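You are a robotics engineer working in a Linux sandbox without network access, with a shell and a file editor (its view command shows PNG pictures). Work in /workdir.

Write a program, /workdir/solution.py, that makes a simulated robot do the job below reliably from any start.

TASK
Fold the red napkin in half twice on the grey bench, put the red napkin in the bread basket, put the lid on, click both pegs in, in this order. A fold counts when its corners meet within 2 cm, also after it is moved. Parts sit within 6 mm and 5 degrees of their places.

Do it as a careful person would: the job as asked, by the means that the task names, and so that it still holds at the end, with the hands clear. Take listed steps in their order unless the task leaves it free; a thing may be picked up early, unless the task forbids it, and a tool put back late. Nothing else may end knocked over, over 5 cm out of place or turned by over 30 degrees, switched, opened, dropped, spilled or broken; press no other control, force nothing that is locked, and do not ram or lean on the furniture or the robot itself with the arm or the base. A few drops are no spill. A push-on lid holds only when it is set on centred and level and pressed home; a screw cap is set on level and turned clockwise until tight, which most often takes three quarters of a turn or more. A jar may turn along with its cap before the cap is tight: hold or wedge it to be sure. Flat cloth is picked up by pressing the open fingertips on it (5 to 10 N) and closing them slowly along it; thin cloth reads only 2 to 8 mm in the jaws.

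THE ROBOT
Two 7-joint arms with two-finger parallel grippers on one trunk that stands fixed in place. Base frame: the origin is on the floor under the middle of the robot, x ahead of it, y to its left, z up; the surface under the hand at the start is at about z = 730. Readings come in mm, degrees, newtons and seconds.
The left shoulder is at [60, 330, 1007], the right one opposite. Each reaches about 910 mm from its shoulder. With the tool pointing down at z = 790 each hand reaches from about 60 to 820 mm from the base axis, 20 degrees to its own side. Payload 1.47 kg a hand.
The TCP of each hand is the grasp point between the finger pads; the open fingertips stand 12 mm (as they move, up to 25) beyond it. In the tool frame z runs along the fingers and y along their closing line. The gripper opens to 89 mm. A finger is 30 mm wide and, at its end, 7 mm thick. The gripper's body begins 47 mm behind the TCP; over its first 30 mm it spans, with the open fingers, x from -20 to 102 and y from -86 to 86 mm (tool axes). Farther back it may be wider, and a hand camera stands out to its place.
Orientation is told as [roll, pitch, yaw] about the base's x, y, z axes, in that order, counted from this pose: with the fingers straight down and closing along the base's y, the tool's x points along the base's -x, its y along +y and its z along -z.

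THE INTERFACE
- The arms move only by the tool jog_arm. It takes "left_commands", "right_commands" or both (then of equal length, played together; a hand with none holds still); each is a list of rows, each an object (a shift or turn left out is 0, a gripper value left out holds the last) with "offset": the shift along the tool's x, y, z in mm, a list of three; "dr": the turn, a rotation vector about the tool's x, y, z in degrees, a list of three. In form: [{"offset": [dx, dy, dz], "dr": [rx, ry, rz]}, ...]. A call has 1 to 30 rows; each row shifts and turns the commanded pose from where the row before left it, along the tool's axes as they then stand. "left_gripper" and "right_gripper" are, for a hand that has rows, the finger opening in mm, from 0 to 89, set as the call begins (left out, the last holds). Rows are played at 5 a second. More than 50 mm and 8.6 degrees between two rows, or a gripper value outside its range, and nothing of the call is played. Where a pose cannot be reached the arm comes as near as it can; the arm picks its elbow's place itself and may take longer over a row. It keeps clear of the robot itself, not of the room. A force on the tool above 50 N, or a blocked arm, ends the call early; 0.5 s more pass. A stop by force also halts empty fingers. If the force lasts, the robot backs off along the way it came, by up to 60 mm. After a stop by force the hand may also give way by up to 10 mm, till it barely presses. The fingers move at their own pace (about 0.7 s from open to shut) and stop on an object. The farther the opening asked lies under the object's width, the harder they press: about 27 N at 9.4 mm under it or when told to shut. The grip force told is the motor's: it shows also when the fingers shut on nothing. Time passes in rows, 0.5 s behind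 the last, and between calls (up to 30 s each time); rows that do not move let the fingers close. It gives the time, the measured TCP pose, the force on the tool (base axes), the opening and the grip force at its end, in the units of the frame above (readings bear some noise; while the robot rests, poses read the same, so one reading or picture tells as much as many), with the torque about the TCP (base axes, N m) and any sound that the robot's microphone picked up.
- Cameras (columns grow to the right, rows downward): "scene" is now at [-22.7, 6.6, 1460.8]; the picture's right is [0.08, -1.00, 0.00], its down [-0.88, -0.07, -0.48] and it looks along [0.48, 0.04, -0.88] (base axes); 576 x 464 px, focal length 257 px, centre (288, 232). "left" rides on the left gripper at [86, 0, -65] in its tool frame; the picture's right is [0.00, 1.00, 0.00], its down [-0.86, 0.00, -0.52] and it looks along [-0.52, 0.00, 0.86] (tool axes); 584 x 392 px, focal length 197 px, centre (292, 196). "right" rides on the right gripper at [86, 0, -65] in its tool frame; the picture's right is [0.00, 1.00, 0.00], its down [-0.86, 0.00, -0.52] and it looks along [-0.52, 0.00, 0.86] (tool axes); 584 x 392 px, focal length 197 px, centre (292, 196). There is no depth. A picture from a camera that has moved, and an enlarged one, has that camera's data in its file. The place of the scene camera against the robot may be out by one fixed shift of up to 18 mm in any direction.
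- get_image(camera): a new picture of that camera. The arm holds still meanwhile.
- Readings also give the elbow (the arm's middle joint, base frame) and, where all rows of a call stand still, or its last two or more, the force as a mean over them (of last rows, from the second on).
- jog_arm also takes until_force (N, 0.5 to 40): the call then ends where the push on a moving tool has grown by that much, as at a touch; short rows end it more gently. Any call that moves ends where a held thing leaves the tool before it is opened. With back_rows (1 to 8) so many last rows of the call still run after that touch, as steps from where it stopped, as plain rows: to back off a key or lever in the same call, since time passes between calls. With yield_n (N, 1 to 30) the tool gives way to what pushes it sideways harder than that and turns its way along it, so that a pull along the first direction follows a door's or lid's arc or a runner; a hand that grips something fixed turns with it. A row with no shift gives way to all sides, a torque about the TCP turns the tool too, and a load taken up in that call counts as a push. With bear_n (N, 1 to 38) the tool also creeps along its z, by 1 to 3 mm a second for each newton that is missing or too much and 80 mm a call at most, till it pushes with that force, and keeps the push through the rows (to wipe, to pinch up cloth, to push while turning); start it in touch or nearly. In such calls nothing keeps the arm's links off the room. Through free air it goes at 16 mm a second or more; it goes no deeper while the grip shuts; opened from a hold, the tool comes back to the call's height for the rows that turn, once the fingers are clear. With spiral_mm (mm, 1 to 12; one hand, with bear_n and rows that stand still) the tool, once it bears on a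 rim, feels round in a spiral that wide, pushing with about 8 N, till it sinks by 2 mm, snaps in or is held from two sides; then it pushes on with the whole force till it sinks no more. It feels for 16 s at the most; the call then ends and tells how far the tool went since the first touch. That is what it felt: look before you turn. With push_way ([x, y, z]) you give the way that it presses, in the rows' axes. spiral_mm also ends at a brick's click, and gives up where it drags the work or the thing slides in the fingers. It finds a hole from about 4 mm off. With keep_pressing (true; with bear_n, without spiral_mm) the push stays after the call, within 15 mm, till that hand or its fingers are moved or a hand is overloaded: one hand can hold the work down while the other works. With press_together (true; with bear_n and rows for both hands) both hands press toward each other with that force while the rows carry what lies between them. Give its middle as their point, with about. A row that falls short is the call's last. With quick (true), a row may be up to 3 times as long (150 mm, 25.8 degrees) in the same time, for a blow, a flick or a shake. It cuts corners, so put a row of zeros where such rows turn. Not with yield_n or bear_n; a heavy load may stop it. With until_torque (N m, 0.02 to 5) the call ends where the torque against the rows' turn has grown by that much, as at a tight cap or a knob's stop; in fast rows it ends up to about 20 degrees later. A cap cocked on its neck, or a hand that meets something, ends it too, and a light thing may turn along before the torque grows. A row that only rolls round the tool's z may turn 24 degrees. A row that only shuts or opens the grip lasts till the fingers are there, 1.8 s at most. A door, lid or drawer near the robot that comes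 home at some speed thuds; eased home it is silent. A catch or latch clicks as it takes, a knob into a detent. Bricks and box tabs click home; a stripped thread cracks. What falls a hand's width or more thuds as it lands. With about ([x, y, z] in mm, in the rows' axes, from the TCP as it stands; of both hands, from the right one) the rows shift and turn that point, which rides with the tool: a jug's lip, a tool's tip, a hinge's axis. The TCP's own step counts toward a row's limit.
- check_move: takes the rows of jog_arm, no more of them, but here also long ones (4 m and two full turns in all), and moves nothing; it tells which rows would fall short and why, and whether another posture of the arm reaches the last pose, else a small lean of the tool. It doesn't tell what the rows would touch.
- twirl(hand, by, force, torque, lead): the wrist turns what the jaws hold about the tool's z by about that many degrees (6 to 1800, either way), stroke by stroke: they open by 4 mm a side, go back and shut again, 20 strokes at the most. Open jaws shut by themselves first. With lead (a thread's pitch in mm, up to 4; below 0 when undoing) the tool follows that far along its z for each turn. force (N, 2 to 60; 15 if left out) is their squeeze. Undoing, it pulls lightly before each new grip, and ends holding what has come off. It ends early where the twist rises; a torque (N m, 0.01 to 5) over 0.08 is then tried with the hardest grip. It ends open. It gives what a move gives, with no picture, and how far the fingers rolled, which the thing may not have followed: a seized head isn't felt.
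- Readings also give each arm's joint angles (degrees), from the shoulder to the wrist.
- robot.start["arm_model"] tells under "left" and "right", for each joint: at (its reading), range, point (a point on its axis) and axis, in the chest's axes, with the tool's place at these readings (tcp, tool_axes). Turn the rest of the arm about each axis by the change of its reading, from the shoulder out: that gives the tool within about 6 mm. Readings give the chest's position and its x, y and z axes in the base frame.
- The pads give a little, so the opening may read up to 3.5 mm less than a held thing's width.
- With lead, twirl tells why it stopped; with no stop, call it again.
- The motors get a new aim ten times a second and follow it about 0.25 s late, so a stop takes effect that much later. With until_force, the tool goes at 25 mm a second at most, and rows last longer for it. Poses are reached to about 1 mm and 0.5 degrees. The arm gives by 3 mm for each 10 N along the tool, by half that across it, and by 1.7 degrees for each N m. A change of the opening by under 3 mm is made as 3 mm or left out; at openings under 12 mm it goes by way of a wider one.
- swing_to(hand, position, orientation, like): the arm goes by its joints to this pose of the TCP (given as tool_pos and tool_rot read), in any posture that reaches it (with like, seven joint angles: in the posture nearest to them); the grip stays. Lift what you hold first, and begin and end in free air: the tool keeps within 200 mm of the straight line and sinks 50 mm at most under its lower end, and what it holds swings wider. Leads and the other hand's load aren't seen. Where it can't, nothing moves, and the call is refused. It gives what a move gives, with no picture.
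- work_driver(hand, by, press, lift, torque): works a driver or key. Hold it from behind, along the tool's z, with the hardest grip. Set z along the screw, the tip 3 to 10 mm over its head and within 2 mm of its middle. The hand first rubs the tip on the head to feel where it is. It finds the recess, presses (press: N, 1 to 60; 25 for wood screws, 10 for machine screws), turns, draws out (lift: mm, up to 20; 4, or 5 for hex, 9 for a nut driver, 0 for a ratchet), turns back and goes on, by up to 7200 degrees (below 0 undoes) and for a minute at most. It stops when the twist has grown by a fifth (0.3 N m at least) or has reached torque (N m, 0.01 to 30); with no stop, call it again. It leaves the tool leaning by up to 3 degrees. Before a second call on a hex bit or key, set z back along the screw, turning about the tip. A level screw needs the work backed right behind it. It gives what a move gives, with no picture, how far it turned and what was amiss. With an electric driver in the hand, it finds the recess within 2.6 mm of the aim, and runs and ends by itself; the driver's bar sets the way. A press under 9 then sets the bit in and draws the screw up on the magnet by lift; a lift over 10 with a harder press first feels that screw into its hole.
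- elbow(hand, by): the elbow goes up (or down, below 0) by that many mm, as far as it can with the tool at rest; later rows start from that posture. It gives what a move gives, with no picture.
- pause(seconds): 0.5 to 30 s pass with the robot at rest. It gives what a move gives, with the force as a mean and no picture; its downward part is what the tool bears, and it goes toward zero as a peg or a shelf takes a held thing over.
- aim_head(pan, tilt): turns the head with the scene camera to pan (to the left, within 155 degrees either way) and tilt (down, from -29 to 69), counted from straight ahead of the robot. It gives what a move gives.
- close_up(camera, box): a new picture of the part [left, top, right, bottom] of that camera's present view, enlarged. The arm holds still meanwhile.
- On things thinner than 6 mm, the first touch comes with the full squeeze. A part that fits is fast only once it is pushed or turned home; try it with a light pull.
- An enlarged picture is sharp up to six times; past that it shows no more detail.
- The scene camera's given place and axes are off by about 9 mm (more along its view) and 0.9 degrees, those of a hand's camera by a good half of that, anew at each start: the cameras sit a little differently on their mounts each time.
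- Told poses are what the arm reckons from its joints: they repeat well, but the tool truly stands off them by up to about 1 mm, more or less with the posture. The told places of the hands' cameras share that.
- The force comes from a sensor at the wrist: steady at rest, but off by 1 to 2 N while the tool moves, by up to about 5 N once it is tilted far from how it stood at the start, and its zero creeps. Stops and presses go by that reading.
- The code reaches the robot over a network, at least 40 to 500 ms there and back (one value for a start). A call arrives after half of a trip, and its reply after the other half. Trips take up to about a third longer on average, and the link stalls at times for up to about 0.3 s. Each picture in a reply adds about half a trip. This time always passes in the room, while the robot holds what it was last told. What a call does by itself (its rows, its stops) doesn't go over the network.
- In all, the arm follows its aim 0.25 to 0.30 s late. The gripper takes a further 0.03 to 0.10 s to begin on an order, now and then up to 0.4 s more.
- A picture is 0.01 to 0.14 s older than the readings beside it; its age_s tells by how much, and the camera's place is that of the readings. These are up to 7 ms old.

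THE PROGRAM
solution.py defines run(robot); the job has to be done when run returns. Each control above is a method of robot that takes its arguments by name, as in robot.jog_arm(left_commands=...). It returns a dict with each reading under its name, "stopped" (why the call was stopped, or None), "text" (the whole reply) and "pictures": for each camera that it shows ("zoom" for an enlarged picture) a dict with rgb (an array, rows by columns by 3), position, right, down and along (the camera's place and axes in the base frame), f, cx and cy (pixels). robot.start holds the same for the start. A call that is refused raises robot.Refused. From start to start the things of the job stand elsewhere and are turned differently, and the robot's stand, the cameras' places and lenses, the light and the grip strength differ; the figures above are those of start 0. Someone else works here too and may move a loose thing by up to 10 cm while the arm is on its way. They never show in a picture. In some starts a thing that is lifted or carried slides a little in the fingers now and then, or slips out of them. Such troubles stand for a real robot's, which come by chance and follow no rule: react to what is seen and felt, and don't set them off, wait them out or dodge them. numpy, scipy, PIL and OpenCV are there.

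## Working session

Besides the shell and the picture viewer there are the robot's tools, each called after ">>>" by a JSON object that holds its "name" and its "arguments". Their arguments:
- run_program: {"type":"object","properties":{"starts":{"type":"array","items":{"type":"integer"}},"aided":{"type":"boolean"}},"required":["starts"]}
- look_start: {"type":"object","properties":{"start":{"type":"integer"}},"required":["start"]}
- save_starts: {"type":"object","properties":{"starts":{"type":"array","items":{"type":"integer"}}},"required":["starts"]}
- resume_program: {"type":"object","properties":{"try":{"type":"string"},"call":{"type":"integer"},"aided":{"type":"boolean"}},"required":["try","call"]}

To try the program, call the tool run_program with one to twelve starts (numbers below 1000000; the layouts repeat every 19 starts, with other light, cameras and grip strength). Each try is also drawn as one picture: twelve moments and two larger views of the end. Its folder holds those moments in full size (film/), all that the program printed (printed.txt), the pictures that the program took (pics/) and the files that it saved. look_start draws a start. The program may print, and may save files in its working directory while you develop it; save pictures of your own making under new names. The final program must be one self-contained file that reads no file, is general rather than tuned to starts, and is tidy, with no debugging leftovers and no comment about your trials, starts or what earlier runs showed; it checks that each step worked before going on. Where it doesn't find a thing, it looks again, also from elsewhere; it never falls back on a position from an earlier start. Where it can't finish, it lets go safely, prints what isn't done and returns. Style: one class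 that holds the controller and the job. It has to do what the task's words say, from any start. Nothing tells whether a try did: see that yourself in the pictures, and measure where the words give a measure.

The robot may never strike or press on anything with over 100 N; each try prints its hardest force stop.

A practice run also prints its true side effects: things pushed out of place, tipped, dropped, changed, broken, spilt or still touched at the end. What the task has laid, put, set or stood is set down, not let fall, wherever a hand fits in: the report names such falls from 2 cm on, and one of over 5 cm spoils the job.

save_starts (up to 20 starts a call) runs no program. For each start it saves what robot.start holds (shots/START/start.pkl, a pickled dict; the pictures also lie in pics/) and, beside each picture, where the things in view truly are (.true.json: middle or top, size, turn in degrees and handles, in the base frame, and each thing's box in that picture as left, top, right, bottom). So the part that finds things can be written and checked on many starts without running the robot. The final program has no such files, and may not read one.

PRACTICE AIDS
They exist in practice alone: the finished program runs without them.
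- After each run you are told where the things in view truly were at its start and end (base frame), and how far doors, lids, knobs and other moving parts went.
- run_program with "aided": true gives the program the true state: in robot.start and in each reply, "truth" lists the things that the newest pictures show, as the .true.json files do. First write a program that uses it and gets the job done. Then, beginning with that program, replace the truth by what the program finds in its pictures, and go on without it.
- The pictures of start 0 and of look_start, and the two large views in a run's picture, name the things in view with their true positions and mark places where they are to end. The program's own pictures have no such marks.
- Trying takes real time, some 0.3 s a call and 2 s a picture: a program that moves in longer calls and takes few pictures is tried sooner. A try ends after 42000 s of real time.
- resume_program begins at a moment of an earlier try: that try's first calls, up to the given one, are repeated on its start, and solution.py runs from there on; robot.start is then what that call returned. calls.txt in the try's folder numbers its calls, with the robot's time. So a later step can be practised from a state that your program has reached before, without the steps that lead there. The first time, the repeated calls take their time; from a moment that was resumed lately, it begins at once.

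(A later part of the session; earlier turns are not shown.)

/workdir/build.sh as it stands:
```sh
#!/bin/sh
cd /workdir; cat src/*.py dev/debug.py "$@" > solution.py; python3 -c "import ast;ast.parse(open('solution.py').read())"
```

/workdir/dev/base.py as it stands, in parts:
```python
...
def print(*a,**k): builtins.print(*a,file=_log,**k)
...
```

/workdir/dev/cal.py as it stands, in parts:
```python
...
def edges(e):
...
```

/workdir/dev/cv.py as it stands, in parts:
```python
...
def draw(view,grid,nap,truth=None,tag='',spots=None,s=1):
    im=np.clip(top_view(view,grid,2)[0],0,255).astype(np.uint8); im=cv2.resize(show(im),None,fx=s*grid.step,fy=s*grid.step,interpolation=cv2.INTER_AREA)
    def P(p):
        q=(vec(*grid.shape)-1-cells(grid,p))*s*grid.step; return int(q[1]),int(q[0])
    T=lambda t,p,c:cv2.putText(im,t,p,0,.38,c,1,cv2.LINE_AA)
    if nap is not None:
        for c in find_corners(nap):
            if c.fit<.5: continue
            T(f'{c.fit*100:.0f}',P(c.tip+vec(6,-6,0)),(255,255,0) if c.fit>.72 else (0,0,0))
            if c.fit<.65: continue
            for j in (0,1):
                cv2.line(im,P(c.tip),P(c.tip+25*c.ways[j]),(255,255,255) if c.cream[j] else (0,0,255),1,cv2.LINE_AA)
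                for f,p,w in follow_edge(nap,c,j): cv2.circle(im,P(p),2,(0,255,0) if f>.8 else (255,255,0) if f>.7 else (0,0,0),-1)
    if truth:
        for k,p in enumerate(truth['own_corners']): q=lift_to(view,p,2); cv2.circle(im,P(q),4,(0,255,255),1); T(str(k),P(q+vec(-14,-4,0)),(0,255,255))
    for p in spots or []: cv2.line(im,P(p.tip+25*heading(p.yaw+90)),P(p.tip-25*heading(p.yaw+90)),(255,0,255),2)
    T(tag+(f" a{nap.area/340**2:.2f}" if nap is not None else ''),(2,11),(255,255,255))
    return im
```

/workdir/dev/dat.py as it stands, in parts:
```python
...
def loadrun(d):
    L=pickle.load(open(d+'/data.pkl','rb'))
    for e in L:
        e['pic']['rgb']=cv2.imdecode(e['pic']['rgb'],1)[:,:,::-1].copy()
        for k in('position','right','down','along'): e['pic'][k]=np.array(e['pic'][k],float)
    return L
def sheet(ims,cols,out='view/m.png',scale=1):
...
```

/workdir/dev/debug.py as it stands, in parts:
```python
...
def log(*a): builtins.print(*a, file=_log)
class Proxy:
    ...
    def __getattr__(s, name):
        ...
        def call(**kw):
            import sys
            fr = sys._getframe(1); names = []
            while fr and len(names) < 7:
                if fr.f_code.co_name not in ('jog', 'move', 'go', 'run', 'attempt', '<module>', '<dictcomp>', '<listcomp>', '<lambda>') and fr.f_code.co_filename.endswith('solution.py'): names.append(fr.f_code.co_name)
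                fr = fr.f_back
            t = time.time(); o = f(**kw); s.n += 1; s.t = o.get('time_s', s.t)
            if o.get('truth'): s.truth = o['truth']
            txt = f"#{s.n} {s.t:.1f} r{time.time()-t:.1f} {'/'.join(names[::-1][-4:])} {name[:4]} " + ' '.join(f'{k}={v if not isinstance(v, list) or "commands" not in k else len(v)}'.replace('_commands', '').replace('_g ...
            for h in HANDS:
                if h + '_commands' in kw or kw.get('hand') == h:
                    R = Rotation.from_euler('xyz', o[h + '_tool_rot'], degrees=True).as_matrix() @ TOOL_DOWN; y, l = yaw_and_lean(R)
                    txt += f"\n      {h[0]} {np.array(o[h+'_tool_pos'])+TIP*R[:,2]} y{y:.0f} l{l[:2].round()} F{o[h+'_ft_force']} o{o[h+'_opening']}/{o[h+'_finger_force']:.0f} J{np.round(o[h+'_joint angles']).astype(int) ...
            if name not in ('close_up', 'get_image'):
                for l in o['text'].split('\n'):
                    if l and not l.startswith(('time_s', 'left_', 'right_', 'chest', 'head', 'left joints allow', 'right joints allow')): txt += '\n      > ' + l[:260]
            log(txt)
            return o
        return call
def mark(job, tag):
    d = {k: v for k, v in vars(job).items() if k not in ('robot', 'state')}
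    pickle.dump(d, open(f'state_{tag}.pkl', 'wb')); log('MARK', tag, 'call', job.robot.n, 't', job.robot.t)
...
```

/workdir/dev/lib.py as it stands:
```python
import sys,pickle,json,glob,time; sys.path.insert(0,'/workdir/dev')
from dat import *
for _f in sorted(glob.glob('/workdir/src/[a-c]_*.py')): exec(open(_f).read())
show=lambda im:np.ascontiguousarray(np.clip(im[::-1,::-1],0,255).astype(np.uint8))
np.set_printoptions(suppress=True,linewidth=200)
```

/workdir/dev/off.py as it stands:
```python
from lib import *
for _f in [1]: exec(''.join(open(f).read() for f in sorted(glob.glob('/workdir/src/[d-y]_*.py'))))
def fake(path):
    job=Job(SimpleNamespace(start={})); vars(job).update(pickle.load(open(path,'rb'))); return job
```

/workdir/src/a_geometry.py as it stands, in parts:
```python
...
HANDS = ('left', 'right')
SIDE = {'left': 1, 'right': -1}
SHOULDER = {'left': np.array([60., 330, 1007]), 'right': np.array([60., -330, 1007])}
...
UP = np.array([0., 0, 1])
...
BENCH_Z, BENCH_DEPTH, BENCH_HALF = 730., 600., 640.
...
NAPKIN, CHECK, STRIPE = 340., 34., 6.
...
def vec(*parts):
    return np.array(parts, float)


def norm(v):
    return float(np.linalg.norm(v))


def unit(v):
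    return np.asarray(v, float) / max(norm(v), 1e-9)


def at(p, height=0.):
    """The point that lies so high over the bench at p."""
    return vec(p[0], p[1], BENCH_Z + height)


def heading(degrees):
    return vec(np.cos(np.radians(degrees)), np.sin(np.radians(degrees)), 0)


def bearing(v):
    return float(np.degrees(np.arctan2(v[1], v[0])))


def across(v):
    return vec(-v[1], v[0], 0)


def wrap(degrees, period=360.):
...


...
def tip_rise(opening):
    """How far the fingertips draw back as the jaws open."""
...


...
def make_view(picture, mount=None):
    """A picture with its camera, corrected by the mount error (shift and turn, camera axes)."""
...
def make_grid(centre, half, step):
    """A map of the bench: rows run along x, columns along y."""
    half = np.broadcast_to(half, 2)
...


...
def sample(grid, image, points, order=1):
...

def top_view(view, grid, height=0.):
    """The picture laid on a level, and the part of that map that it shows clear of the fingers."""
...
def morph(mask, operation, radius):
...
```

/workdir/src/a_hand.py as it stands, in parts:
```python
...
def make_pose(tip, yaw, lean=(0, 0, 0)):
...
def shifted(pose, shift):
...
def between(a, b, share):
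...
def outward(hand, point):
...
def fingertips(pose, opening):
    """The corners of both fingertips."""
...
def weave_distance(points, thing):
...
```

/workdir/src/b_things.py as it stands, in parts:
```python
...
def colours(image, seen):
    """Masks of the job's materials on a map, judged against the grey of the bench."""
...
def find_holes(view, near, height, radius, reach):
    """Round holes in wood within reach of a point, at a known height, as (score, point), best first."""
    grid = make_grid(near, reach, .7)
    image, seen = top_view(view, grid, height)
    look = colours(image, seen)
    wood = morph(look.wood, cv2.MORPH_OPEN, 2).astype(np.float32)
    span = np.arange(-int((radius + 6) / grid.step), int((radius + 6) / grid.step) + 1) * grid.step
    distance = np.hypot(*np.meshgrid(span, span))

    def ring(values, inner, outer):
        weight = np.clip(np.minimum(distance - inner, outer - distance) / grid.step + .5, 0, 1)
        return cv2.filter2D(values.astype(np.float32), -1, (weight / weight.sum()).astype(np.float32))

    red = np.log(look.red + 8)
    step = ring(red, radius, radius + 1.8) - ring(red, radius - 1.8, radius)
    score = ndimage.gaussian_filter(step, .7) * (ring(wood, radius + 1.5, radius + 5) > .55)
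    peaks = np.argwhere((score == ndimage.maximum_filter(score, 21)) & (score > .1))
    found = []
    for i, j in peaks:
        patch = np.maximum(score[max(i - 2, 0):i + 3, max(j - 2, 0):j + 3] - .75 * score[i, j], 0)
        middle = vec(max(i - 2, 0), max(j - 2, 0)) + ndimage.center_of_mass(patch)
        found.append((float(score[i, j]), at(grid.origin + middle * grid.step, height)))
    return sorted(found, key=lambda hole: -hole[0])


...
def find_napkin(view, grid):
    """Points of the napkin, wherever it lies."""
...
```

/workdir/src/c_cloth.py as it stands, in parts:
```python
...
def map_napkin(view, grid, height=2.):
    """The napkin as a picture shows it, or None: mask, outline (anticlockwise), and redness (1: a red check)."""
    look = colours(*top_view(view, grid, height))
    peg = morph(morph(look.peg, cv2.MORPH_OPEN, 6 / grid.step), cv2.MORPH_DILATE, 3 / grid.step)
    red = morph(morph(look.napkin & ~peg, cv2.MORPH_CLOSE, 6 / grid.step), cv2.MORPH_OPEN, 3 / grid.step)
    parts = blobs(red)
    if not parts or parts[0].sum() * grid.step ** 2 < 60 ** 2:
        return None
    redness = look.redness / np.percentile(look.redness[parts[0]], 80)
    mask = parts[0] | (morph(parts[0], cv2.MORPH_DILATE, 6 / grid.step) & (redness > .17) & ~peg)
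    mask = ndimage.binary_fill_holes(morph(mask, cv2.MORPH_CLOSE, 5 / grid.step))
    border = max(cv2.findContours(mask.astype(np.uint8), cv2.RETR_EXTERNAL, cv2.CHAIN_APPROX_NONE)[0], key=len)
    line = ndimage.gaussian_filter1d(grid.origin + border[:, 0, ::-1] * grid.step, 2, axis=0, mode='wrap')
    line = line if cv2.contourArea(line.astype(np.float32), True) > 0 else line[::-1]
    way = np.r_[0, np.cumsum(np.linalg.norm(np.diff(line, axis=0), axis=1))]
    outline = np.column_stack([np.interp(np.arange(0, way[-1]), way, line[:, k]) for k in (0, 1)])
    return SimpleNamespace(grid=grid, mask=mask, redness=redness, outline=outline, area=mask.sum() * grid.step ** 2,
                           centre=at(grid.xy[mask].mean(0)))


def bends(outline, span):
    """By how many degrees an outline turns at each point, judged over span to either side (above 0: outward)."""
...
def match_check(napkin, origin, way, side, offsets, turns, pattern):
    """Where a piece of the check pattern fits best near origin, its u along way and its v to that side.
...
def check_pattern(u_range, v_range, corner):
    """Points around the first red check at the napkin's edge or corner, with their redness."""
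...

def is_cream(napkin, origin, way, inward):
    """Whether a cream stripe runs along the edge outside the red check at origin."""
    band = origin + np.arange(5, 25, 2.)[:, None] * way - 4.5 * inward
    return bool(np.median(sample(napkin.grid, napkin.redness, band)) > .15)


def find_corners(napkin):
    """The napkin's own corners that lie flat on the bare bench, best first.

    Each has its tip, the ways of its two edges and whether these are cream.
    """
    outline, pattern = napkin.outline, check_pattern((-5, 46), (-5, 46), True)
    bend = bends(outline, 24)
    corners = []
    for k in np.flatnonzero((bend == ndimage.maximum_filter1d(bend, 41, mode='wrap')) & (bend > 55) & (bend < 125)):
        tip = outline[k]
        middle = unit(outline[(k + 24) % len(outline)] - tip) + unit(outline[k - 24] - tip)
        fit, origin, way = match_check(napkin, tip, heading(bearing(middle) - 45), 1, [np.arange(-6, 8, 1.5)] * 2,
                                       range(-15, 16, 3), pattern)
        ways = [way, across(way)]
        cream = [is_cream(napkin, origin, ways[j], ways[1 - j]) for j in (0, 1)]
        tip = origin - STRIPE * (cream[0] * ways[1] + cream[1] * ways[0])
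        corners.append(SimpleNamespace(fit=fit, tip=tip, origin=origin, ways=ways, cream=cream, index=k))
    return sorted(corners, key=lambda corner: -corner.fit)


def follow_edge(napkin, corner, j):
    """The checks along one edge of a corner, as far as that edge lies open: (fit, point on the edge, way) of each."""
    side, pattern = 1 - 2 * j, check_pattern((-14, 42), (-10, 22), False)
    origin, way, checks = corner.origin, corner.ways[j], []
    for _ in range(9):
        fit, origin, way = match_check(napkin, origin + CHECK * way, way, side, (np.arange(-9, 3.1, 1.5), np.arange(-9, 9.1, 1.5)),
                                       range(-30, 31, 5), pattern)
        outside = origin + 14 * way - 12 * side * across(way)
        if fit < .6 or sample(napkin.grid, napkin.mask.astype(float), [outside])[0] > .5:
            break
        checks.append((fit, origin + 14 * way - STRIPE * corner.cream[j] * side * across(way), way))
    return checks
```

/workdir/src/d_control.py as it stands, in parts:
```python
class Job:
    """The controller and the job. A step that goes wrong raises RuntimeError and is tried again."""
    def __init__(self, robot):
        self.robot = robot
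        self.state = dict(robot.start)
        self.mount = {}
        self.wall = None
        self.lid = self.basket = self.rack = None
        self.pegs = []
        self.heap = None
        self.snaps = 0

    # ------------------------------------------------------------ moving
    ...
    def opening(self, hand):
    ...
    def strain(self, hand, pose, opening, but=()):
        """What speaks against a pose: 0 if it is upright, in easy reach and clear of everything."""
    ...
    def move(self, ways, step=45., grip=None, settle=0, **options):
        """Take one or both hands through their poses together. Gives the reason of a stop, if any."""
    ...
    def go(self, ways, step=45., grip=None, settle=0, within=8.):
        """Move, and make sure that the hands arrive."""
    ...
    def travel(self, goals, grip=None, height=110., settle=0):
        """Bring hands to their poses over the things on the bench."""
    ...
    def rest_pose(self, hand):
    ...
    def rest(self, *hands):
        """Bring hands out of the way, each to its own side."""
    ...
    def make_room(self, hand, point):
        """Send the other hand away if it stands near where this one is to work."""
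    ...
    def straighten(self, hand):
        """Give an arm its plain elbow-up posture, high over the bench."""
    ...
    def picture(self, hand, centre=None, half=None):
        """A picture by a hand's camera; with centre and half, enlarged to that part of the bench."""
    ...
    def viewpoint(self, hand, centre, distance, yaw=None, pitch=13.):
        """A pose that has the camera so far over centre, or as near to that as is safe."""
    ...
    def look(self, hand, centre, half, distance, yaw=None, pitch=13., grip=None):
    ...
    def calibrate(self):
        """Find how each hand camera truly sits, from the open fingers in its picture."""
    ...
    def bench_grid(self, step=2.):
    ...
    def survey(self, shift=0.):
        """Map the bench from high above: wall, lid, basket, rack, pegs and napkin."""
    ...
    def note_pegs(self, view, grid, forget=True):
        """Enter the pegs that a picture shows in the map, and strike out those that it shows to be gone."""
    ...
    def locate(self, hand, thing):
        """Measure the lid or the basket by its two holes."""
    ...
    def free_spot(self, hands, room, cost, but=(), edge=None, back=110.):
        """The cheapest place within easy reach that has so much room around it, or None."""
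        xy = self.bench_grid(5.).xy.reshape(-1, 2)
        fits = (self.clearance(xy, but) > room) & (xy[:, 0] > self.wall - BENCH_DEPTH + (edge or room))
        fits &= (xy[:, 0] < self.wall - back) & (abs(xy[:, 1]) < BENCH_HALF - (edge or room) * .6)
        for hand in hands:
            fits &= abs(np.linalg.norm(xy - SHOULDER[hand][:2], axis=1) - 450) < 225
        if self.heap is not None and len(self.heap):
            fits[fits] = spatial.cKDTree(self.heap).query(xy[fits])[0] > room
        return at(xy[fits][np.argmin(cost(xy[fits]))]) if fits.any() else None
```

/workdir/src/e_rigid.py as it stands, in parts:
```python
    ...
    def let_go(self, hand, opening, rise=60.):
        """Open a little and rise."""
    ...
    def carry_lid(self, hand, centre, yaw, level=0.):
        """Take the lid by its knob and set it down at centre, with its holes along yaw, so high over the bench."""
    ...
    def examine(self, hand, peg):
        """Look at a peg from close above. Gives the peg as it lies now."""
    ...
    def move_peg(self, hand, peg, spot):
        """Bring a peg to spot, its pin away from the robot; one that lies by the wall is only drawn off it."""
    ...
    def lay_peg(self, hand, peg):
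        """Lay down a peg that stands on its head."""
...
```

```bash
cd /workdir; cat >> src/c_cloth.py <<'E'


def make_hold(place, way):
    """A place to pinch, and the way from it along the held edge to the other hand."""
    return SimpleNamespace(place=at(place), way=unit(at(way) - at((0, 0))))


def find_holds(napkin):
    """Pairs of places to lift the napkin by, each with its merit.

    Best are two neighbouring corners, then a corner and a far point of its edge, then any two ends of the heap.
    """
    def pair(merit, holds, depth=35., opening=50., corners=False):
        return SimpleNamespace(merit=merit, holds=holds, depth=depth, opening=opening, corners=corners)

    def by_corner(corner, j, depth):
        return make_hold(corner.tip + 22 * corner.ways[j] + depth * corner.ways[1 - j], corner.ways[j])

    corners = [corner for corner in find_corners(napkin) if corner.fit > .76]
    pairs = []
    for corner in corners:
        corner.edges = [follow_edge(napkin, corner, j) for j in (0, 1)]
        for j, checks in enumerate(corner.edges):
            for count, (fit, point, way) in enumerate(checks, 1):
                far = make_hold(point + 35 * (1 - 2 * j) * across(way), -way)
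                pairs.append(pair(7 * count + 60 * (min(fit, corner.fit) - .8), [by_corner(corner, j, 35), far]))
    for k, a in enumerate(corners):
        for b in corners[:k]:
            ends = [[(norm(one.edges[j][-1][1] - other.tip) if len(one.edges[j]) > 7 else 99,
                      -one.ways[j] @ (other.tip - one.tip), j) for j in (0, 1)] for one, other in ((a, b), (b, a))]
            joined = min(min(ends[0])[0], min(ends[1])[0]) < 45
            if norm(a.tip - b.tip) > NAPKIN + 12 or not (joined or (sum(a.cream) + sum(b.cream)) % 2):
                continue
            i, j = (min(end, key=lambda edge: (edge[0] > 45, edge[1]))[2] for end in ends)
            deep = min(len(a.edges[1 - i]), len(b.edges[1 - j])) >= 3
            depth = 62. if deep else 35.
            pairs.append(pair(30 + 25 * joined + 20 * deep + 15 * (a.fit + b.fit),
                              [by_corner(a, i, depth), by_corner(b, j, depth)], depth, 70. if deep else 50., True))
    outline = napkin.outline
    bend = bends(outline, 30)
    ends = [outline[k] + 24 * across(unit(outline[(k + 30) % len(outline)] - outline[k - 30]))[:2]
            for k in np.flatnonzero((bend == ndimage.maximum_filter1d(bend, 51, mode='wrap')) & (bend > 15))]
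    for k, a in enumerate(ends):
        pairs += [pair(min(norm(a - b), 300) / 12, [make_hold(a, b - a), make_hold(b, a - b)], 24.) for b in ends[:k]]
    return [pair for pair in pairs if norm(pair.holds[0].place - pair.holds[1].place) > 105]


def bounding_box(napkin):
    """Middle, ways and sizes of the smallest rectangle around the napkin; the first way is the one nearer to x."""
    middle, sizes, turn = cv2.minAreaRect(napkin.outline.astype(np.float32))
    way = heading(wrap(turn, 90))
    return at(middle), [way, across(way)], sizes if abs(way @ heading(turn)) > .5 else sizes[::-1]


def find_middle_line(napkin):
    """If the napkin lies spread out: the middles of its left and right edges, each with the way across to the other."""
    corners = [corner for corner in find_corners(napkin) if corner.fit > .72]
    centre, (ahead, left), sizes = bounding_box(napkin)
    if len(corners) != 4 or napkin.area < .9 * NAPKIN ** 2 or max(abs(size - NAPKIN + 5) for size in sizes) > 17:
        return None
    for corner in corners:
        corner.along = int(abs(corner.ways[1] @ ahead) > .7)
        corner.end = np.sign((corner.tip - centre) @ ahead)
    cream_end = np.sign(sum(corner.end * corner.creaminess[1 - corner.along] for corner in corners))
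    pattern, middles = check_pattern((-48, 42), (-6, 46), False), {}
    for corner in corners:
        checks = follow_edge(napkin, corner, corner.along)
        if len(checks) < 5:
            return None
        side, (_, point, way) = 1 - 2 * corner.along, checks[4]
        fit, origin, way = match_check(napkin, point - 14 * way, way, side, (np.arange(-3, 3.1, .5), np.arange(-2, 9.)), range(-4, 5), pattern)
        middle = origin - STRIPE / 2 * (way - cream_end * ahead) - STRIPE * corner.cream[corner.along] * side * across(way)
        middles.setdefault('left' if (middle - centre) @ left > 0 else 'right', []).append(middle)
    if len(middles) < 2 or any(len(found) != 2 or norm(found[0] - found[1]) > 7 for found in middles.values()):
        return None
    middles = {hand: np.mean(found, 0) for hand, found in middles.items()}
    way = unit(middles['right'] - middles['left'])
    return {hand: make_hold(middles[hand], SIDE[hand] * way) for hand in HANDS}
E
python3 - <<'E'
s=open('/workdir/src/c_cloth.py').read()
s=s.replace('''def is_cream(napkin, origin, way, inward):
    """Whether a cream stripe runs along the edge outside the red check at origin."""
    band = origin + np.arange(5, 25, 2.)[:, None] * way - 4.5 * inward
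    return bool(np.median(sample(napkin.grid, napkin.redness, band)) > .15)
''','''def cream_sign(napkin, origin, way, inward):
    """Above 0 if a cream stripe runs along the edge outside the red check at origin."""
    line = origin + np.arange(5, 25, 2.)[:, None] * way
    band, bench, stripe = (np.median(sample(napkin.grid, napkin.colour, line + depth * inward), 0) for depth in (-4, -12, 31))
    return float((band - bench) @ (stripe - bench) / max(norm(stripe - bench) ** 2, 1) - .42)
''')
s=s.replace('''        cream = [is_cream(napkin, origin, ways[j], ways[1 - j]) for j in (0, 1)]
''','''        creaminess = [cream_sign(napkin, origin, ways[j], ways[1 - j]) for j in (0, 1)]
        cream = [sign > 0 for sign in creaminess]
''').replace("cream=cream, index=k))","cream=cream, creaminess=creaminess))")
s=s.replace("look = colours(*top_view(view, grid, height))\n    peg","image, seen = top_view(view, grid, height)\n    look = colours(image, seen)\n    peg")
s=s.replace("centre=at(grid.xy[mask].mean(0)))","image=image, centre=at(grid.xy[mask].mean(0)), whole=seen[morph(mask, cv2.MORPH_DILATE, 3)].all()\n                           and not (mask[[0, -1]].any() or mask[:, [0, -1]].any()))")
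s=s.replace('''    band, bench, stripe = (np.median(sample(napkin.grid, napkin.colour, line + depth * inward), 0) for depth in (-4, -12, 31))
''','''    band, bench, stripe = (vec(*(np.median(sample(napkin.grid, napkin.image[..., channel], line + depth * inward))
                                 for channel in range(3))) for depth in (-4, -12, 31))
''')
open('/workdir/src/c_cloth.py','w').write(s)
E
cat > src/f_cloth.py <<'E'

    # ------------------------------------------------------------ room for the napkin

    def plan_zone(self):
        """Choose the middle of the square on which the napkin is spread, between the basket and the lid."""
        xy, near = self.bench_grid(4.).xy.reshape(-1, 2), self.wall - BENCH_DEPTH
        right = xy[weave_distance(xy, self.basket) < 0, 1].max()
        left = xy[weave_distance(xy, self.lid) < 0, 1].min()
        x, y = min(near + 245, 600), max(right + 188, min(0, left - 230))
        if self.rack and self.rack.centre[1] - 48 < y + 178:
            x = min(x, self.rack.centre[0] - 198)
        self.zone = at((max(x, near + 178), y))
        self.lane = xy[(abs(xy[:, 1] - y) < 205) & (xy[:, 0] < self.zone[0] + 240)][::7]

    def view_napkin(self):
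        """Map the napkin from above, wherever it lies."""
        centre = at(self.heap.mean(0)) if len(self.heap) else self.zone
        for _ in range(3):
            hand = 'left' if centre[1] > -200 else 'right'
            other = HANDS[hand == 'left']
            self.travel({hand: self.viewpoint(hand, centre + vec(0, SIDE[hand] * 45, 0), 440), other: self.rest_pose(other)}, settle=2)
            view, grid = self.picture(hand, centre, 255), make_grid(centre, 270, 1.2)
            napkin = map_napkin(view, grid)
            if napkin and napkin.whole:
                self.heap = grid.xy[napkin.mask][::40]
                self.note_pegs(view, grid)
                return napkin
            points = find_napkin(self.picture(hand), self.bench_grid())
            if not len(points):
                break
            centre = at((points.min(0) + points.max(0)) / 2)
        raise RuntimeError('the napkin is not seen')

    def clear_zone(self, napkin):
        """Move one thing that is in the napkin's way, if there is any. Gives whether there was."""
        if weave_distance(self.lane, self.lid).min() < 0:
            spot = self.free_spot(['left'], 168, lambda xy: np.linalg.norm(xy - self.lid.centre[:2], axis=1), [self.lid], 135, 170)
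            if spot is not None:
                self.carry_lid('left', spot, self.lid.yaw)
                return True
        room = lambda peg, points: np.linalg.norm(points - peg.centre[:2], axis=1).min()
        pegs = [peg for peg in self.pegs if room(peg, self.lane) < 35 or room(peg, self.heap) < 50]
        if not pegs:
            return False
        peg = max(pegs, key=lambda peg: room(peg, self.heap))
        if room(peg, self.heap) < 32:
            self.uncover(napkin, peg)
            return True
        hand = 'left' if norm((peg.centre - SHOULDER['left'])[:2]) < 690 or peg.centre[1] > 0 else 'right'
        peg = self.examine(hand, peg)
        if not peg.whole:
            self.lay_peg(hand, peg)
            return True
        spot = self.free_spot([hand], 48, lambda xy: np.linalg.norm(xy - peg.centre[:2], axis=1), [peg], 80, 150)
        if spot is None:
            raise RuntimeError('there is no room for a peg')
        self.move_peg(hand, peg, spot)
        return True

    def uncover(self, napkin, peg):
        """Lift the napkin off a peg that it touches."""
        away = unit(napkin.centre - at(peg.centre))
        inner = self.heap[np.linalg.norm(self.heap - peg.centre[:2], axis=1) > 55]
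        place = at(inner[np.argmin(np.linalg.norm(inner - (peg.centre + 45 * away)[:2], axis=1))])
        hand = 'left' if place[1] > -20 else 'right'
        pose = min((self.cloth_pose(hand, place, bearing(away) + turn) for turn in (0, 180)), key=lambda pose: self.strain(hand, pose, 50))
        self.make_room(hand, place)
        self.pinch({hand: pose}, 50, 8)
        self.go({hand: [shifted(pose, UP * 60 + 25 * away), shifted(pose, UP * 60 + 85 * away), shifted(pose, UP * 25 + 95 * away)]}, step=25.)
        self.let_go(hand, 60, 90.)

    # ------------------------------------------------------------ holding cloth

    def cloth_pose(self, hand, place, yaw, gap=NAPKIN):
        """A pose with both fingertips level; a hand that has the other one near leans away from it."""
        pose = self.aim(hand, place, yaw, 50, uneven=2.)
        more = max(0, np.clip(.25 * (185 - gap), 0, 20) - pose.lean @ heading(yaw)) * (gap < 185)
        return make_pose(place, pose.yaw, pose.lean + more * heading(yaw))

    def pinch(self, poses, opening, force):
        """Press the open fingertips on the napkin and close them along it."""
        self.travel({hand: shifted(pose, UP * (24 + pose.tip[2] - fingertips(pose, opening)[:, 2].min()) - 24 * (pose.axes[:, 2] + UP))
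                     for hand, pose in poses.items()}, grip=opening, height=95.)
        self.hold(poses, 2, bear_n=force)
        self.hold(poses, 1, grip=0, bear_n=force)
        self.move({hand: shifted(self.pose(hand), UP * 12) for hand in poses})
        if not all(.6 < self.opening(hand) < 17 for hand in poses):
            raise RuntimeError('the napkin was not caught')

    def unpinch(self, hands, opening):
        """Open the fingers step by step with a light push, which spreads the pinched ridge out again."""
        self.hold(hands, 1, grip=20)
        for wider in np.linspace(20, opening, 4)[1:]:
            self.hold(hands, 2, bear_n=5)
            self.move({hand: shifted(self.pose(hand), -UP * (1.5 + tip_rise(wider) - tip_rise(self.opening(hand)))) for hand in hands}, grip=wider)
        self.go({hand: shifted(self.pose(hand), UP * 45) for hand in hands}, within=15.)

    def pair_poses(self, x, height, gap):
        """Both hands side by side over the zone, closing along x."""
        poses = {}
        for hand in HANDS:
            place, yaw = at((x, self.zone[1] + SIDE[hand] * gap / 2), height), 180 + SIDE[hand] * 90
            pose = self.aim(hand, place, yaw, 60)
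            poses[hand] = pose if norm(pose.lean) else self.cloth_pose(hand, place, yaw, gap)
        return poses

    def both(self, stations, **options):
        """Take both hands through pairs of poses."""
        self.go({hand: [station[hand] for station in stations] for hand in HANDS}, within=25., **options)

    # ------------------------------------------------------------ spreading the napkin

    def choose_holds(self, napkin, doubt):
        """The best pair of places to lift the napkin by, and the hands' poses there. Doubt adds chance to the choice."""
        choices = []
        for pair in sorted(find_holds(napkin), key=lambda pair: -pair.merit)[:25]:
            merit = pair.merit + doubt * self.chance.random()
            for holds in (pair.holds, pair.holds[::-1]):
                line = holds[0].place - holds[1].place
                turn, poses = wrap(bearing(line) - 90), {}
                if abs(turn) > 100:
                    continue
                cost = .25 * max(0, abs(turn) - 55)
                for hand, hold in zip(HANDS, holds):
                    square = 180 + SIDE[hand] * 90 + turn
                    wanted, middle = square + wrap(bearing(hold.way) - square), bearing(outward(hand, hold.place)) + 180
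                    askew = np.clip(norm(line) - 110, 15, 65)
                    yaw = np.clip(np.clip(wanted, square - askew, square + askew), middle - 148, middle + 148)
                    poses[hand] = self.cloth_pose(hand, hold.place, yaw, norm(line))
                    cost += .15 * abs(yaw - wanted) + self.strain(hand, shifted(poses[hand], UP * 3), pair.opening)
                    cost += 100 * (hold.place[0] < self.wall - BENCH_DEPTH + 15)
                choices.append((merit - cost, pair, poses))
        if not choices:
            raise RuntimeError('the napkin shows no places to lift it by')
        return max(choices, key=lambda choice: choice[0])[1:]

    def spread(self, napkin, doubt):
        """Lift the napkin with both hands, draw it taut and lay it out with a long drag."""
        pair, poses = self.choose_holds(napkin, doubt)
        middle, line = (poses['left'].tip + poses['right'].tip) / 2, poses['left'].tip - poses['right'].tip
        gap, turn = norm(line), wrap(bearing(line) - 90)
        way = -1 if (napkin.centre - middle) @ heading(turn) > 0 else 1
        length = NAPKIN - pair.depth if pair.corners else 375.
        end = self.zone[0] + way * (NAPKIN / 2 - pair.depth if pair.corners else 170)
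        end = max(end, self.wall - BENCH_DEPTH + 45)
        start, top = end - way * (length + 30), length - pair.opening / 2 + 22
        self.pinch(poses, pair.opening, 8)
        held, lifted = {hand: self.pose(hand) for hand in HANDS}, self.pair_poses(start, top, gap)
        stations = [{hand: shifted(held[hand], UP * 50) for hand in HANDS}]
        for share in (.25, .5, .75):
            stations.append({hand: between(stations[0][hand], lifted[hand], share) for hand in HANDS})
            apart = stations[-1]['left'].tip - stations[-1]['right'].tip
            for hand in HANDS:
                stations[-1][hand].tip += SIDE[hand] * (gap * unit(apart) - apart) / 2
        self.both(stations + [lifted], step=35.)
        if gap < NAPKIN - 50 and all(self.opening(hand) > .6 for hand in HANDS):
            self.move(self.pair_poses(start, top, NAPKIN - 38), step=10., until_force=3.5)
            gap = min(norm(self.pose('left').tip - self.pose('right').tip) - 3, NAPKIN - 44)
        else:
            self.hold(HANDS, 4)
        self.heap = self.zone[None, :2]
        path = [(start, top), (start + way * (top - 45), 45)]
        if pair.corners:
            self.both([self.pair_poses(x, height, gap) for x, height in path + [(end + way * 18, 34), (end, 5)]], step=32.)
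            self.unpinch(HANDS, pair.opening + 8)
        else:
            self.both([self.pair_poses(x, height, gap) for x, height in path + [(end, 14)]], step=35.)
            self.hold(HANDS, 1, grip=60)
            self.both([self.pair_poses(end + way * 15, 70, gap)])

    # ------------------------------------------------------------ folding

    def fold_once(self, middles):
        """Lift the spread napkin by its middle line, and lay both halves down together."""
        poses = {hand: self.cloth_pose(hand, hold.place + 20 * hold.way, bearing(hold.way)) for hand, hold in middles.items()}
        gap, x = norm(poses['left'].tip - poses['right'].tip), self.zone[0]
        self.pinch(poses, 70, 8)
        self.both([{hand: shifted(pose, UP * 110) for hand, pose in poses.items()}, self.pair_poses(x - 60, 180, gap),
                   self.pair_poses(x - 150, 175, gap)], step=25., settle=2)
        self.both([self.pair_poses(x + ahead, height, gap) for ahead, height in ((-145, 155), (-85, 125), (5, 45), (45, 35), (70, 14))], step=25.)
        self.hold(HANDS, 1, grip=44)
        self.both([self.pair_poses(x + 90, 25, gap), self.pair_poses(x + 95, 80, gap)])
        self.heap = self.zone[None, :2]

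    def fold_again(self, napkin):
        """Lift the folded napkin by its middle, turn it, and drag it out low so that all four layers lie straight."""
        centre, (ahead, _), sizes = bounding_box(napkin)
        pose = self.cloth_pose('right', centre + (80 - sizes[0] / 2) * ahead, bearing(ahead) + 180)
        self.make_room('right', centre)
        self.pinch({'right': pose}, 85, 10)
        over = lambda ahead, height: self.aim('right', at(self.zone + vec(ahead, -30, 0), height), 90)
        self.go({'right': [shifted(pose, UP * 175), over(-170, 180)]}, step=25., settle=2)
        self.go({'right': [over(-160, 150), over(-70, 55), over(60, 45), over(85, 14)]}, step=25.)
        self.hold(['right'], 1, grip=44)
        self.go({'right': [over(100, 25), over(105, 80)]})
        self.heap = self.zone[None, :2]

    def put_napkin(self, napkin):
        """Lift the twice folded napkin by a ridge through all its layers and lay it in the basket."""
        centre, (ahead, left), sizes = bounding_box(napkin)
        pose = self.cloth_pose('right', centre + (100 - sizes[0] / 2) * ahead + 18 * left, bearing(left))
        self.make_room('right', centre)
        self.pinch({'right': pose}, 85, 12)
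        aim = lambda way, along, height: self.aim('right', at(self.basket.centre + along * way + 18 * across(way), 4 + height), bearing(across(way)), 85, 2.)
        way = min((heading(self.basket.yaw + turn) for turn in range(0, 360, 90)), key=lambda way: abs(wrap(bearing(way) - 30)))
        self.go({'right': [shifted(pose, UP * 145), aim(way, -65, 140), aim(way, -65, 75)]}, step=25., settle=1)
        self.go({'right': [aim(way, -10, 50), aim(way, 45, 36), aim(way, 38, 22), aim(way, 18, 8)]}, step=18.)
        self.unpinch(['right'], 85)
        self.heap = self.basket.centre[None, :2]
E
python3 - <<'E'
s=open('/workdir/src/d_control.py').read()
s=s.replace("""        self.heap = None
        self.snaps = 0
""","""        self.heap = self.lane = np.zeros((0, 2))
        self.zone = None
        self.snaps = 0
        self.chance = np.random.default_rng(0)
""")
s=s.replace("""        if self.heap is not None and len(self.heap):
            fits[fits] = spatial.cKDTree(self.heap).query(xy[fits])[0] > room
""","""        for taken in (self.heap, self.lane):
            if len(taken):
                fits[fits] = spatial.cKDTree(taken).query(xy[fits])[0] > room
""")
open('/workdir/src/d_control.py','w').write(s)
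s=open('/workdir/dev/debug.py').read()
s=s.replace("""            log(txt)
            return o""","""            else:
                s.last = o
            log(txt)
            return o""")
s+='''
_looks = []
def keep(job, tag, view=None, **more):
    """save the newest picture with truth"""
    view = view or job._view; t = [t for t in job.robot.truth or [] if t['name'] == 'red napkin']; t = t[0] if t else None
    v = SimpleNamespace(**vars(view)); v.rgb = cv2.imencode('.png', view.rgb[:, :, ::-1])[1]
    _looks.append(dict(tag=tag, view=v, truth=t, call=job.robot.n, t=job.robot.t, zone=job.zone, **more)); pickle.dump(_looks, open('looks.pkl', 'wb'))
    if t:
        Q = np.array(t['own_corners']); d = lambda a, b: int(norm(Q[a] - Q[b]))
        log('RES', tag, 'call', job.robot.n, 't', round(job.robot.t), 'sides', d(0, 1), d(1, 2), d(2, 3), d(3, 0), 'diag', d(0, 2), d(1, 3), 'open', t['lies_open'], 'top', t['top_z'] - 730)
    else: log('RES', tag, 'call', job.robot.n, 't', round(job.robot.t))
_picture = Job.picture
def _pic(job, *a, **k):
    job._view = _picture(job, *a, **k); return job._view
Job.picture = _pic
_choose = Job.choose_holds
def _ch(job, *a):
    pair, poses = _choose(job, *a); log('RES holds', round(pair.merit), pair.depth, pair.corners, [(p.tip[:2].round(), round(p.yaw), p.lean[:2].round()) for p in poses.values()])
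    if _looks: _looks[-1]['spots'] = list(poses.values()); pickle.dump(_looks, open('looks.pkl', 'wb'))
    return pair, poses
Job.choose_holds = _ch
'''
s=s.replace("if k not in ('robot', 'state')}","if k not in ('robot', 'state', '_view')}").replace("'run', 'attempt',","'run', 'attempt', '_pic', '_ch', 'both', 'main',")
open('/workdir/dev/debug.py','w').write(s)
E
cat > dev/k2.py <<'E'
def recover(job):
    for h in HANDS:
        if job.opening(h) < 30:
            p = job.pose(h)
            if job.opening(h) > .6: job.move({h: shifted(p, -UP * (p.tip[2] - BENCH_Z - 20))})
            job.hold([h], 1, grip=60)
    job.rest(*HANDS)
def main(job):
    job.calibrate()
    for h in HANDS: job.straighten(h)
    job.survey(); job.locate('right', job.basket); job.plan_zone(); log('RES zone', job.zone, job.wall, job.rack, len(job.pegs))
    passes = 0
    for n in range(14):
        try:
            nap = job.view_napkin(); keep(job, 'p%d' % passes); mark(job, 'n%d' % n)
            if job.clear_zone(nap): log('RES cleared'); continue
            mid = find_middle_line(nap)
            if mid or passes >= 5: break
            passes += 1; job.spread(nap, 0 if passes < 4 else 20)
        except RuntimeError as e:
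            log('RES RETRY', e); recover(job)
    if not mid: return
    log('RES mid', mid)
    job.fold_once(mid); nap = job.view_napkin(); keep(job, 'half'); mark(job, 'half')
    job.fold_again(nap); nap = job.view_napkin(); keep(job, 'quarter'); mark(job, 'quarter')
    job.put_napkin(nap); job.look('right', at(job.basket.centre, 10), 170, 390); keep(job, 'in'); mark(job, 'in')
E
./build.sh dev/k2.py; cat > /tmp/v5.py <<'E'
import sys; sys.path.insert(0,'/workdir/dev')
from off import *
from cv import draw
ims=[]
for s in range(20,32):
    L=loadrun(f'runs/026_start{s}'); e=L[11]
    v=make_view(e['pic']); t=[t for t in e['truth'] if t['name']=='red napkin'][0]
    g=make_grid(t['centre'],170,1.2); nap=map_napkin(v,g); t0=time.time()
    job=Job(SimpleNamespace(start={})); job.wall=t['centre'][0]+340; job.lid=job.basket=SimpleNamespace(centre=vec(0,2000,0),yaw=0,half=100)
    pair,poses=job.choose_holds(nap,0); print(s,round(time.time()-t0,2),round(pair.merit),pair.corners,[(p.yaw.__round__(),p.lean.round()) for p in poses.values()],[np.round(c.creaminess,2) for c in find_corners(nap) if c.fit>.76],find_middle_line(nap))
    ims.append(draw(v,g,nap,t,str(s),list(poses.values())))
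sheet(ims,4)
E
python3 /tmp/v5.py
```

```text
20 0.44 60 False [(247, array([-3., -8.,  0.])), (147, array([-7.,  5.,  0.]))] [array([-0.45,  0.46])] None
21 0.54 59 False [(247, array([0., 0., 0.])), (178, array([0., 0., 0.]))] [array([-0.39,  0.45])] None
22 0.23 14 False [(249, array([-2., -5.,  0.])), (69, array([2., 5., 0.]))] [] None
23 0.48 59 False [(234, array([0., 0., 0.])), (159, array([0., 0., 0.]))] [array([-0.47, -0.39])] None
24 0.88 81 True [(227, array([0., 0., 0.])), (153, array([0., 0., 0.]))] [array([-0.39, -0.45]), array([-0.44,  0.59])] None
25 0.39 68 False [(276, array([  1., -13.,   0.])), (138, array([-10.,   9.,   0.]))] [array([-0.44,  0.48])] None
26 0.56 64 False [(252, array([-0., -1.,  0.])), (193, array([-1., -0.,  0.]))] [array([-0.52,  0.54])] None
27 0.45 59 False [(254, array([-2., -7.,  0.])), (164, array([-7.,  2.,  0.]))] [array([-0.42,  0.67])] None
28 0.49 57 False [(269, array([-0., -5.,  0.])), (200, array([-5., -2.,  0.]))] [array([-0.37,  0.38])] None
29 0.47 69 False [(257, array([ -2., -10.,   0.])), (141, array([-8.,  7.,  0.]))] [array([-0.38,  0.45])] None
30 0.19 14 False [(296, array([ 2., -5.,  0.])), (132, array([-4.,  4.,  0.]))] [] None
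31 0.21 14 False [(291, array([ 1., -3.,  0.])), (143, array([-2.,  2.,  0.]))] [] None
```

View /workdir/view/m.png

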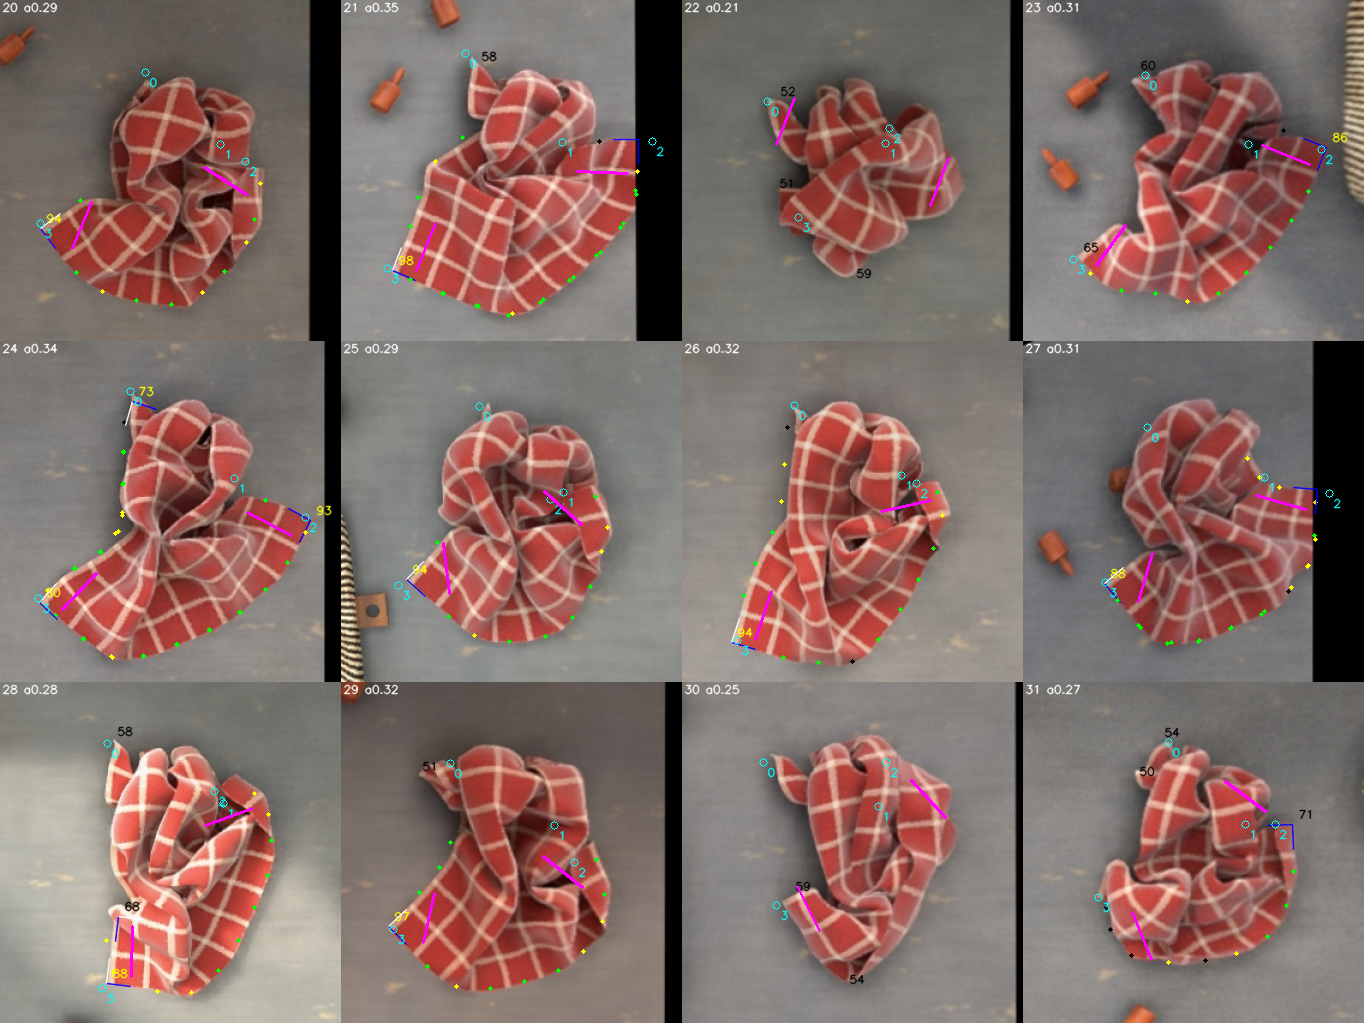

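```bash
cd /workdir; python3 - <<'E'
s=open('/workdir/src/c_cloth.py').read()
a=s.index("def follow_edge"); b=s.index("def make_hold")
s=s[:a]+'''def follow_edge(napkin, corner, j):
    """The checks along one edge of a corner, as far as that edge lies open.

    Each has a point on the edge, the ways along and inward, and how flat the napkin lies there (1 at best).
    """
    side, rim, inner = 1 - 2 * j, check_pattern((-14, 42), (-10, 22), False), check_pattern((-10, 38), (6, 66), False)
    origin, way, checks = corner.origin, corner.ways[j], []
    for _ in range(9):
        fit, origin, way = match_check(napkin, origin + CHECK * way, way, side, (np.arange(-9, 3.1, 1.5), np.arange(-9, 9.1, 1.5)),
                                       range(-30, 31, 5), rim)
        inward = side * across(way)
        if fit < .6 or sample(napkin.grid, napkin.mask.astype(float), [origin + 14 * way - 12 * inward])[0] > .5:
            break
        flat = match_check(napkin, origin, way, side, [np.arange(-3, 3.1, 1.5)] * 2, range(-12, 13, 3), inner)[0]
        checks.append(SimpleNamespace(point=origin + 14 * way - STRIPE * corner.cream[j] * inward, way=way, inward=inward, flat=flat))
    return checks


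'''+s[b:]
s=s.replace('''            for count, (fit, point, way) in enumerate(checks, 1):
                far = make_hold(point + 35 * (1 - 2 * j) * across(way), -way)
                pairs.append(pair(7 * count + 60 * (min(fit, corner.fit) - .8), [by_corner(corner, j, 35), far]))
''','''            for count, check in enumerate(checks, 1):
                far = make_hold(check.point + 33 * check.inward, -check.way)
                pairs.append(pair(7 * count + 80 * (min(check.flat, .7) - .6) + 40 * (corner.fit - .8), [by_corner(corner, j, 33), far]))
''')
s=s.replace("one.edges[j][-1][1] - other.tip","one.edges[j][-1].point - other.tip")
s=s.replace("deep = min(len(a.edges[1 - i]), len(b.edges[1 - j])) >= 3","deep = all(len(edge) > 1 and min(edge[0].flat, edge[1].flat) > .5 for edge in (a.edges[1 - i], b.edges[1 - j]))")
s=s.replace('''        side, (_, point, way) = 1 - 2 * corner.along, checks[4]
''','''        side, point, way = 1 - 2 * corner.along, checks[4].point, checks[4].way
''')
open('/workdir/src/c_cloth.py','w').write(s)
s=open('/workdir/dev/cv.py').read()
s=s.replace("for f,p,w in follow_edge(nap,c,j): cv2.circle(im,P(p),2,(0,255,0) if f>.8 else (255,255,0) if f>.7 else (0,0,0),-1)","for k in follow_edge(nap,c,j): cv2.circle(im,P(k.point),2,(0,255,0) if k.flat>.65 else (255,255,0) if k.flat>.45 else (0,0,0),-1)")
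open('/workdir/dev/cv.py','w').write(s)
E
python3 /tmp/v5.py | cut -c1-30; ./build.sh dev/k2.py
```

```text
20 0.5 38 False [(243, array([
21 0.6 48 False [(247, array([
22 0.23 14 False [(249, array(
23 0.53 48 False [(234, array(
24 1.04 81 True [(227, array([
25 0.46 56 False [(273, array(
26 0.65 62 False [(252, array(
27 0.5 50 False [(250, array([
28 0.56 55 False [(265, array(
29 0.55 44 False [(243, array(
30 0.18 14 False [(296, array(
31 0.2 14 False [(291, array([
```

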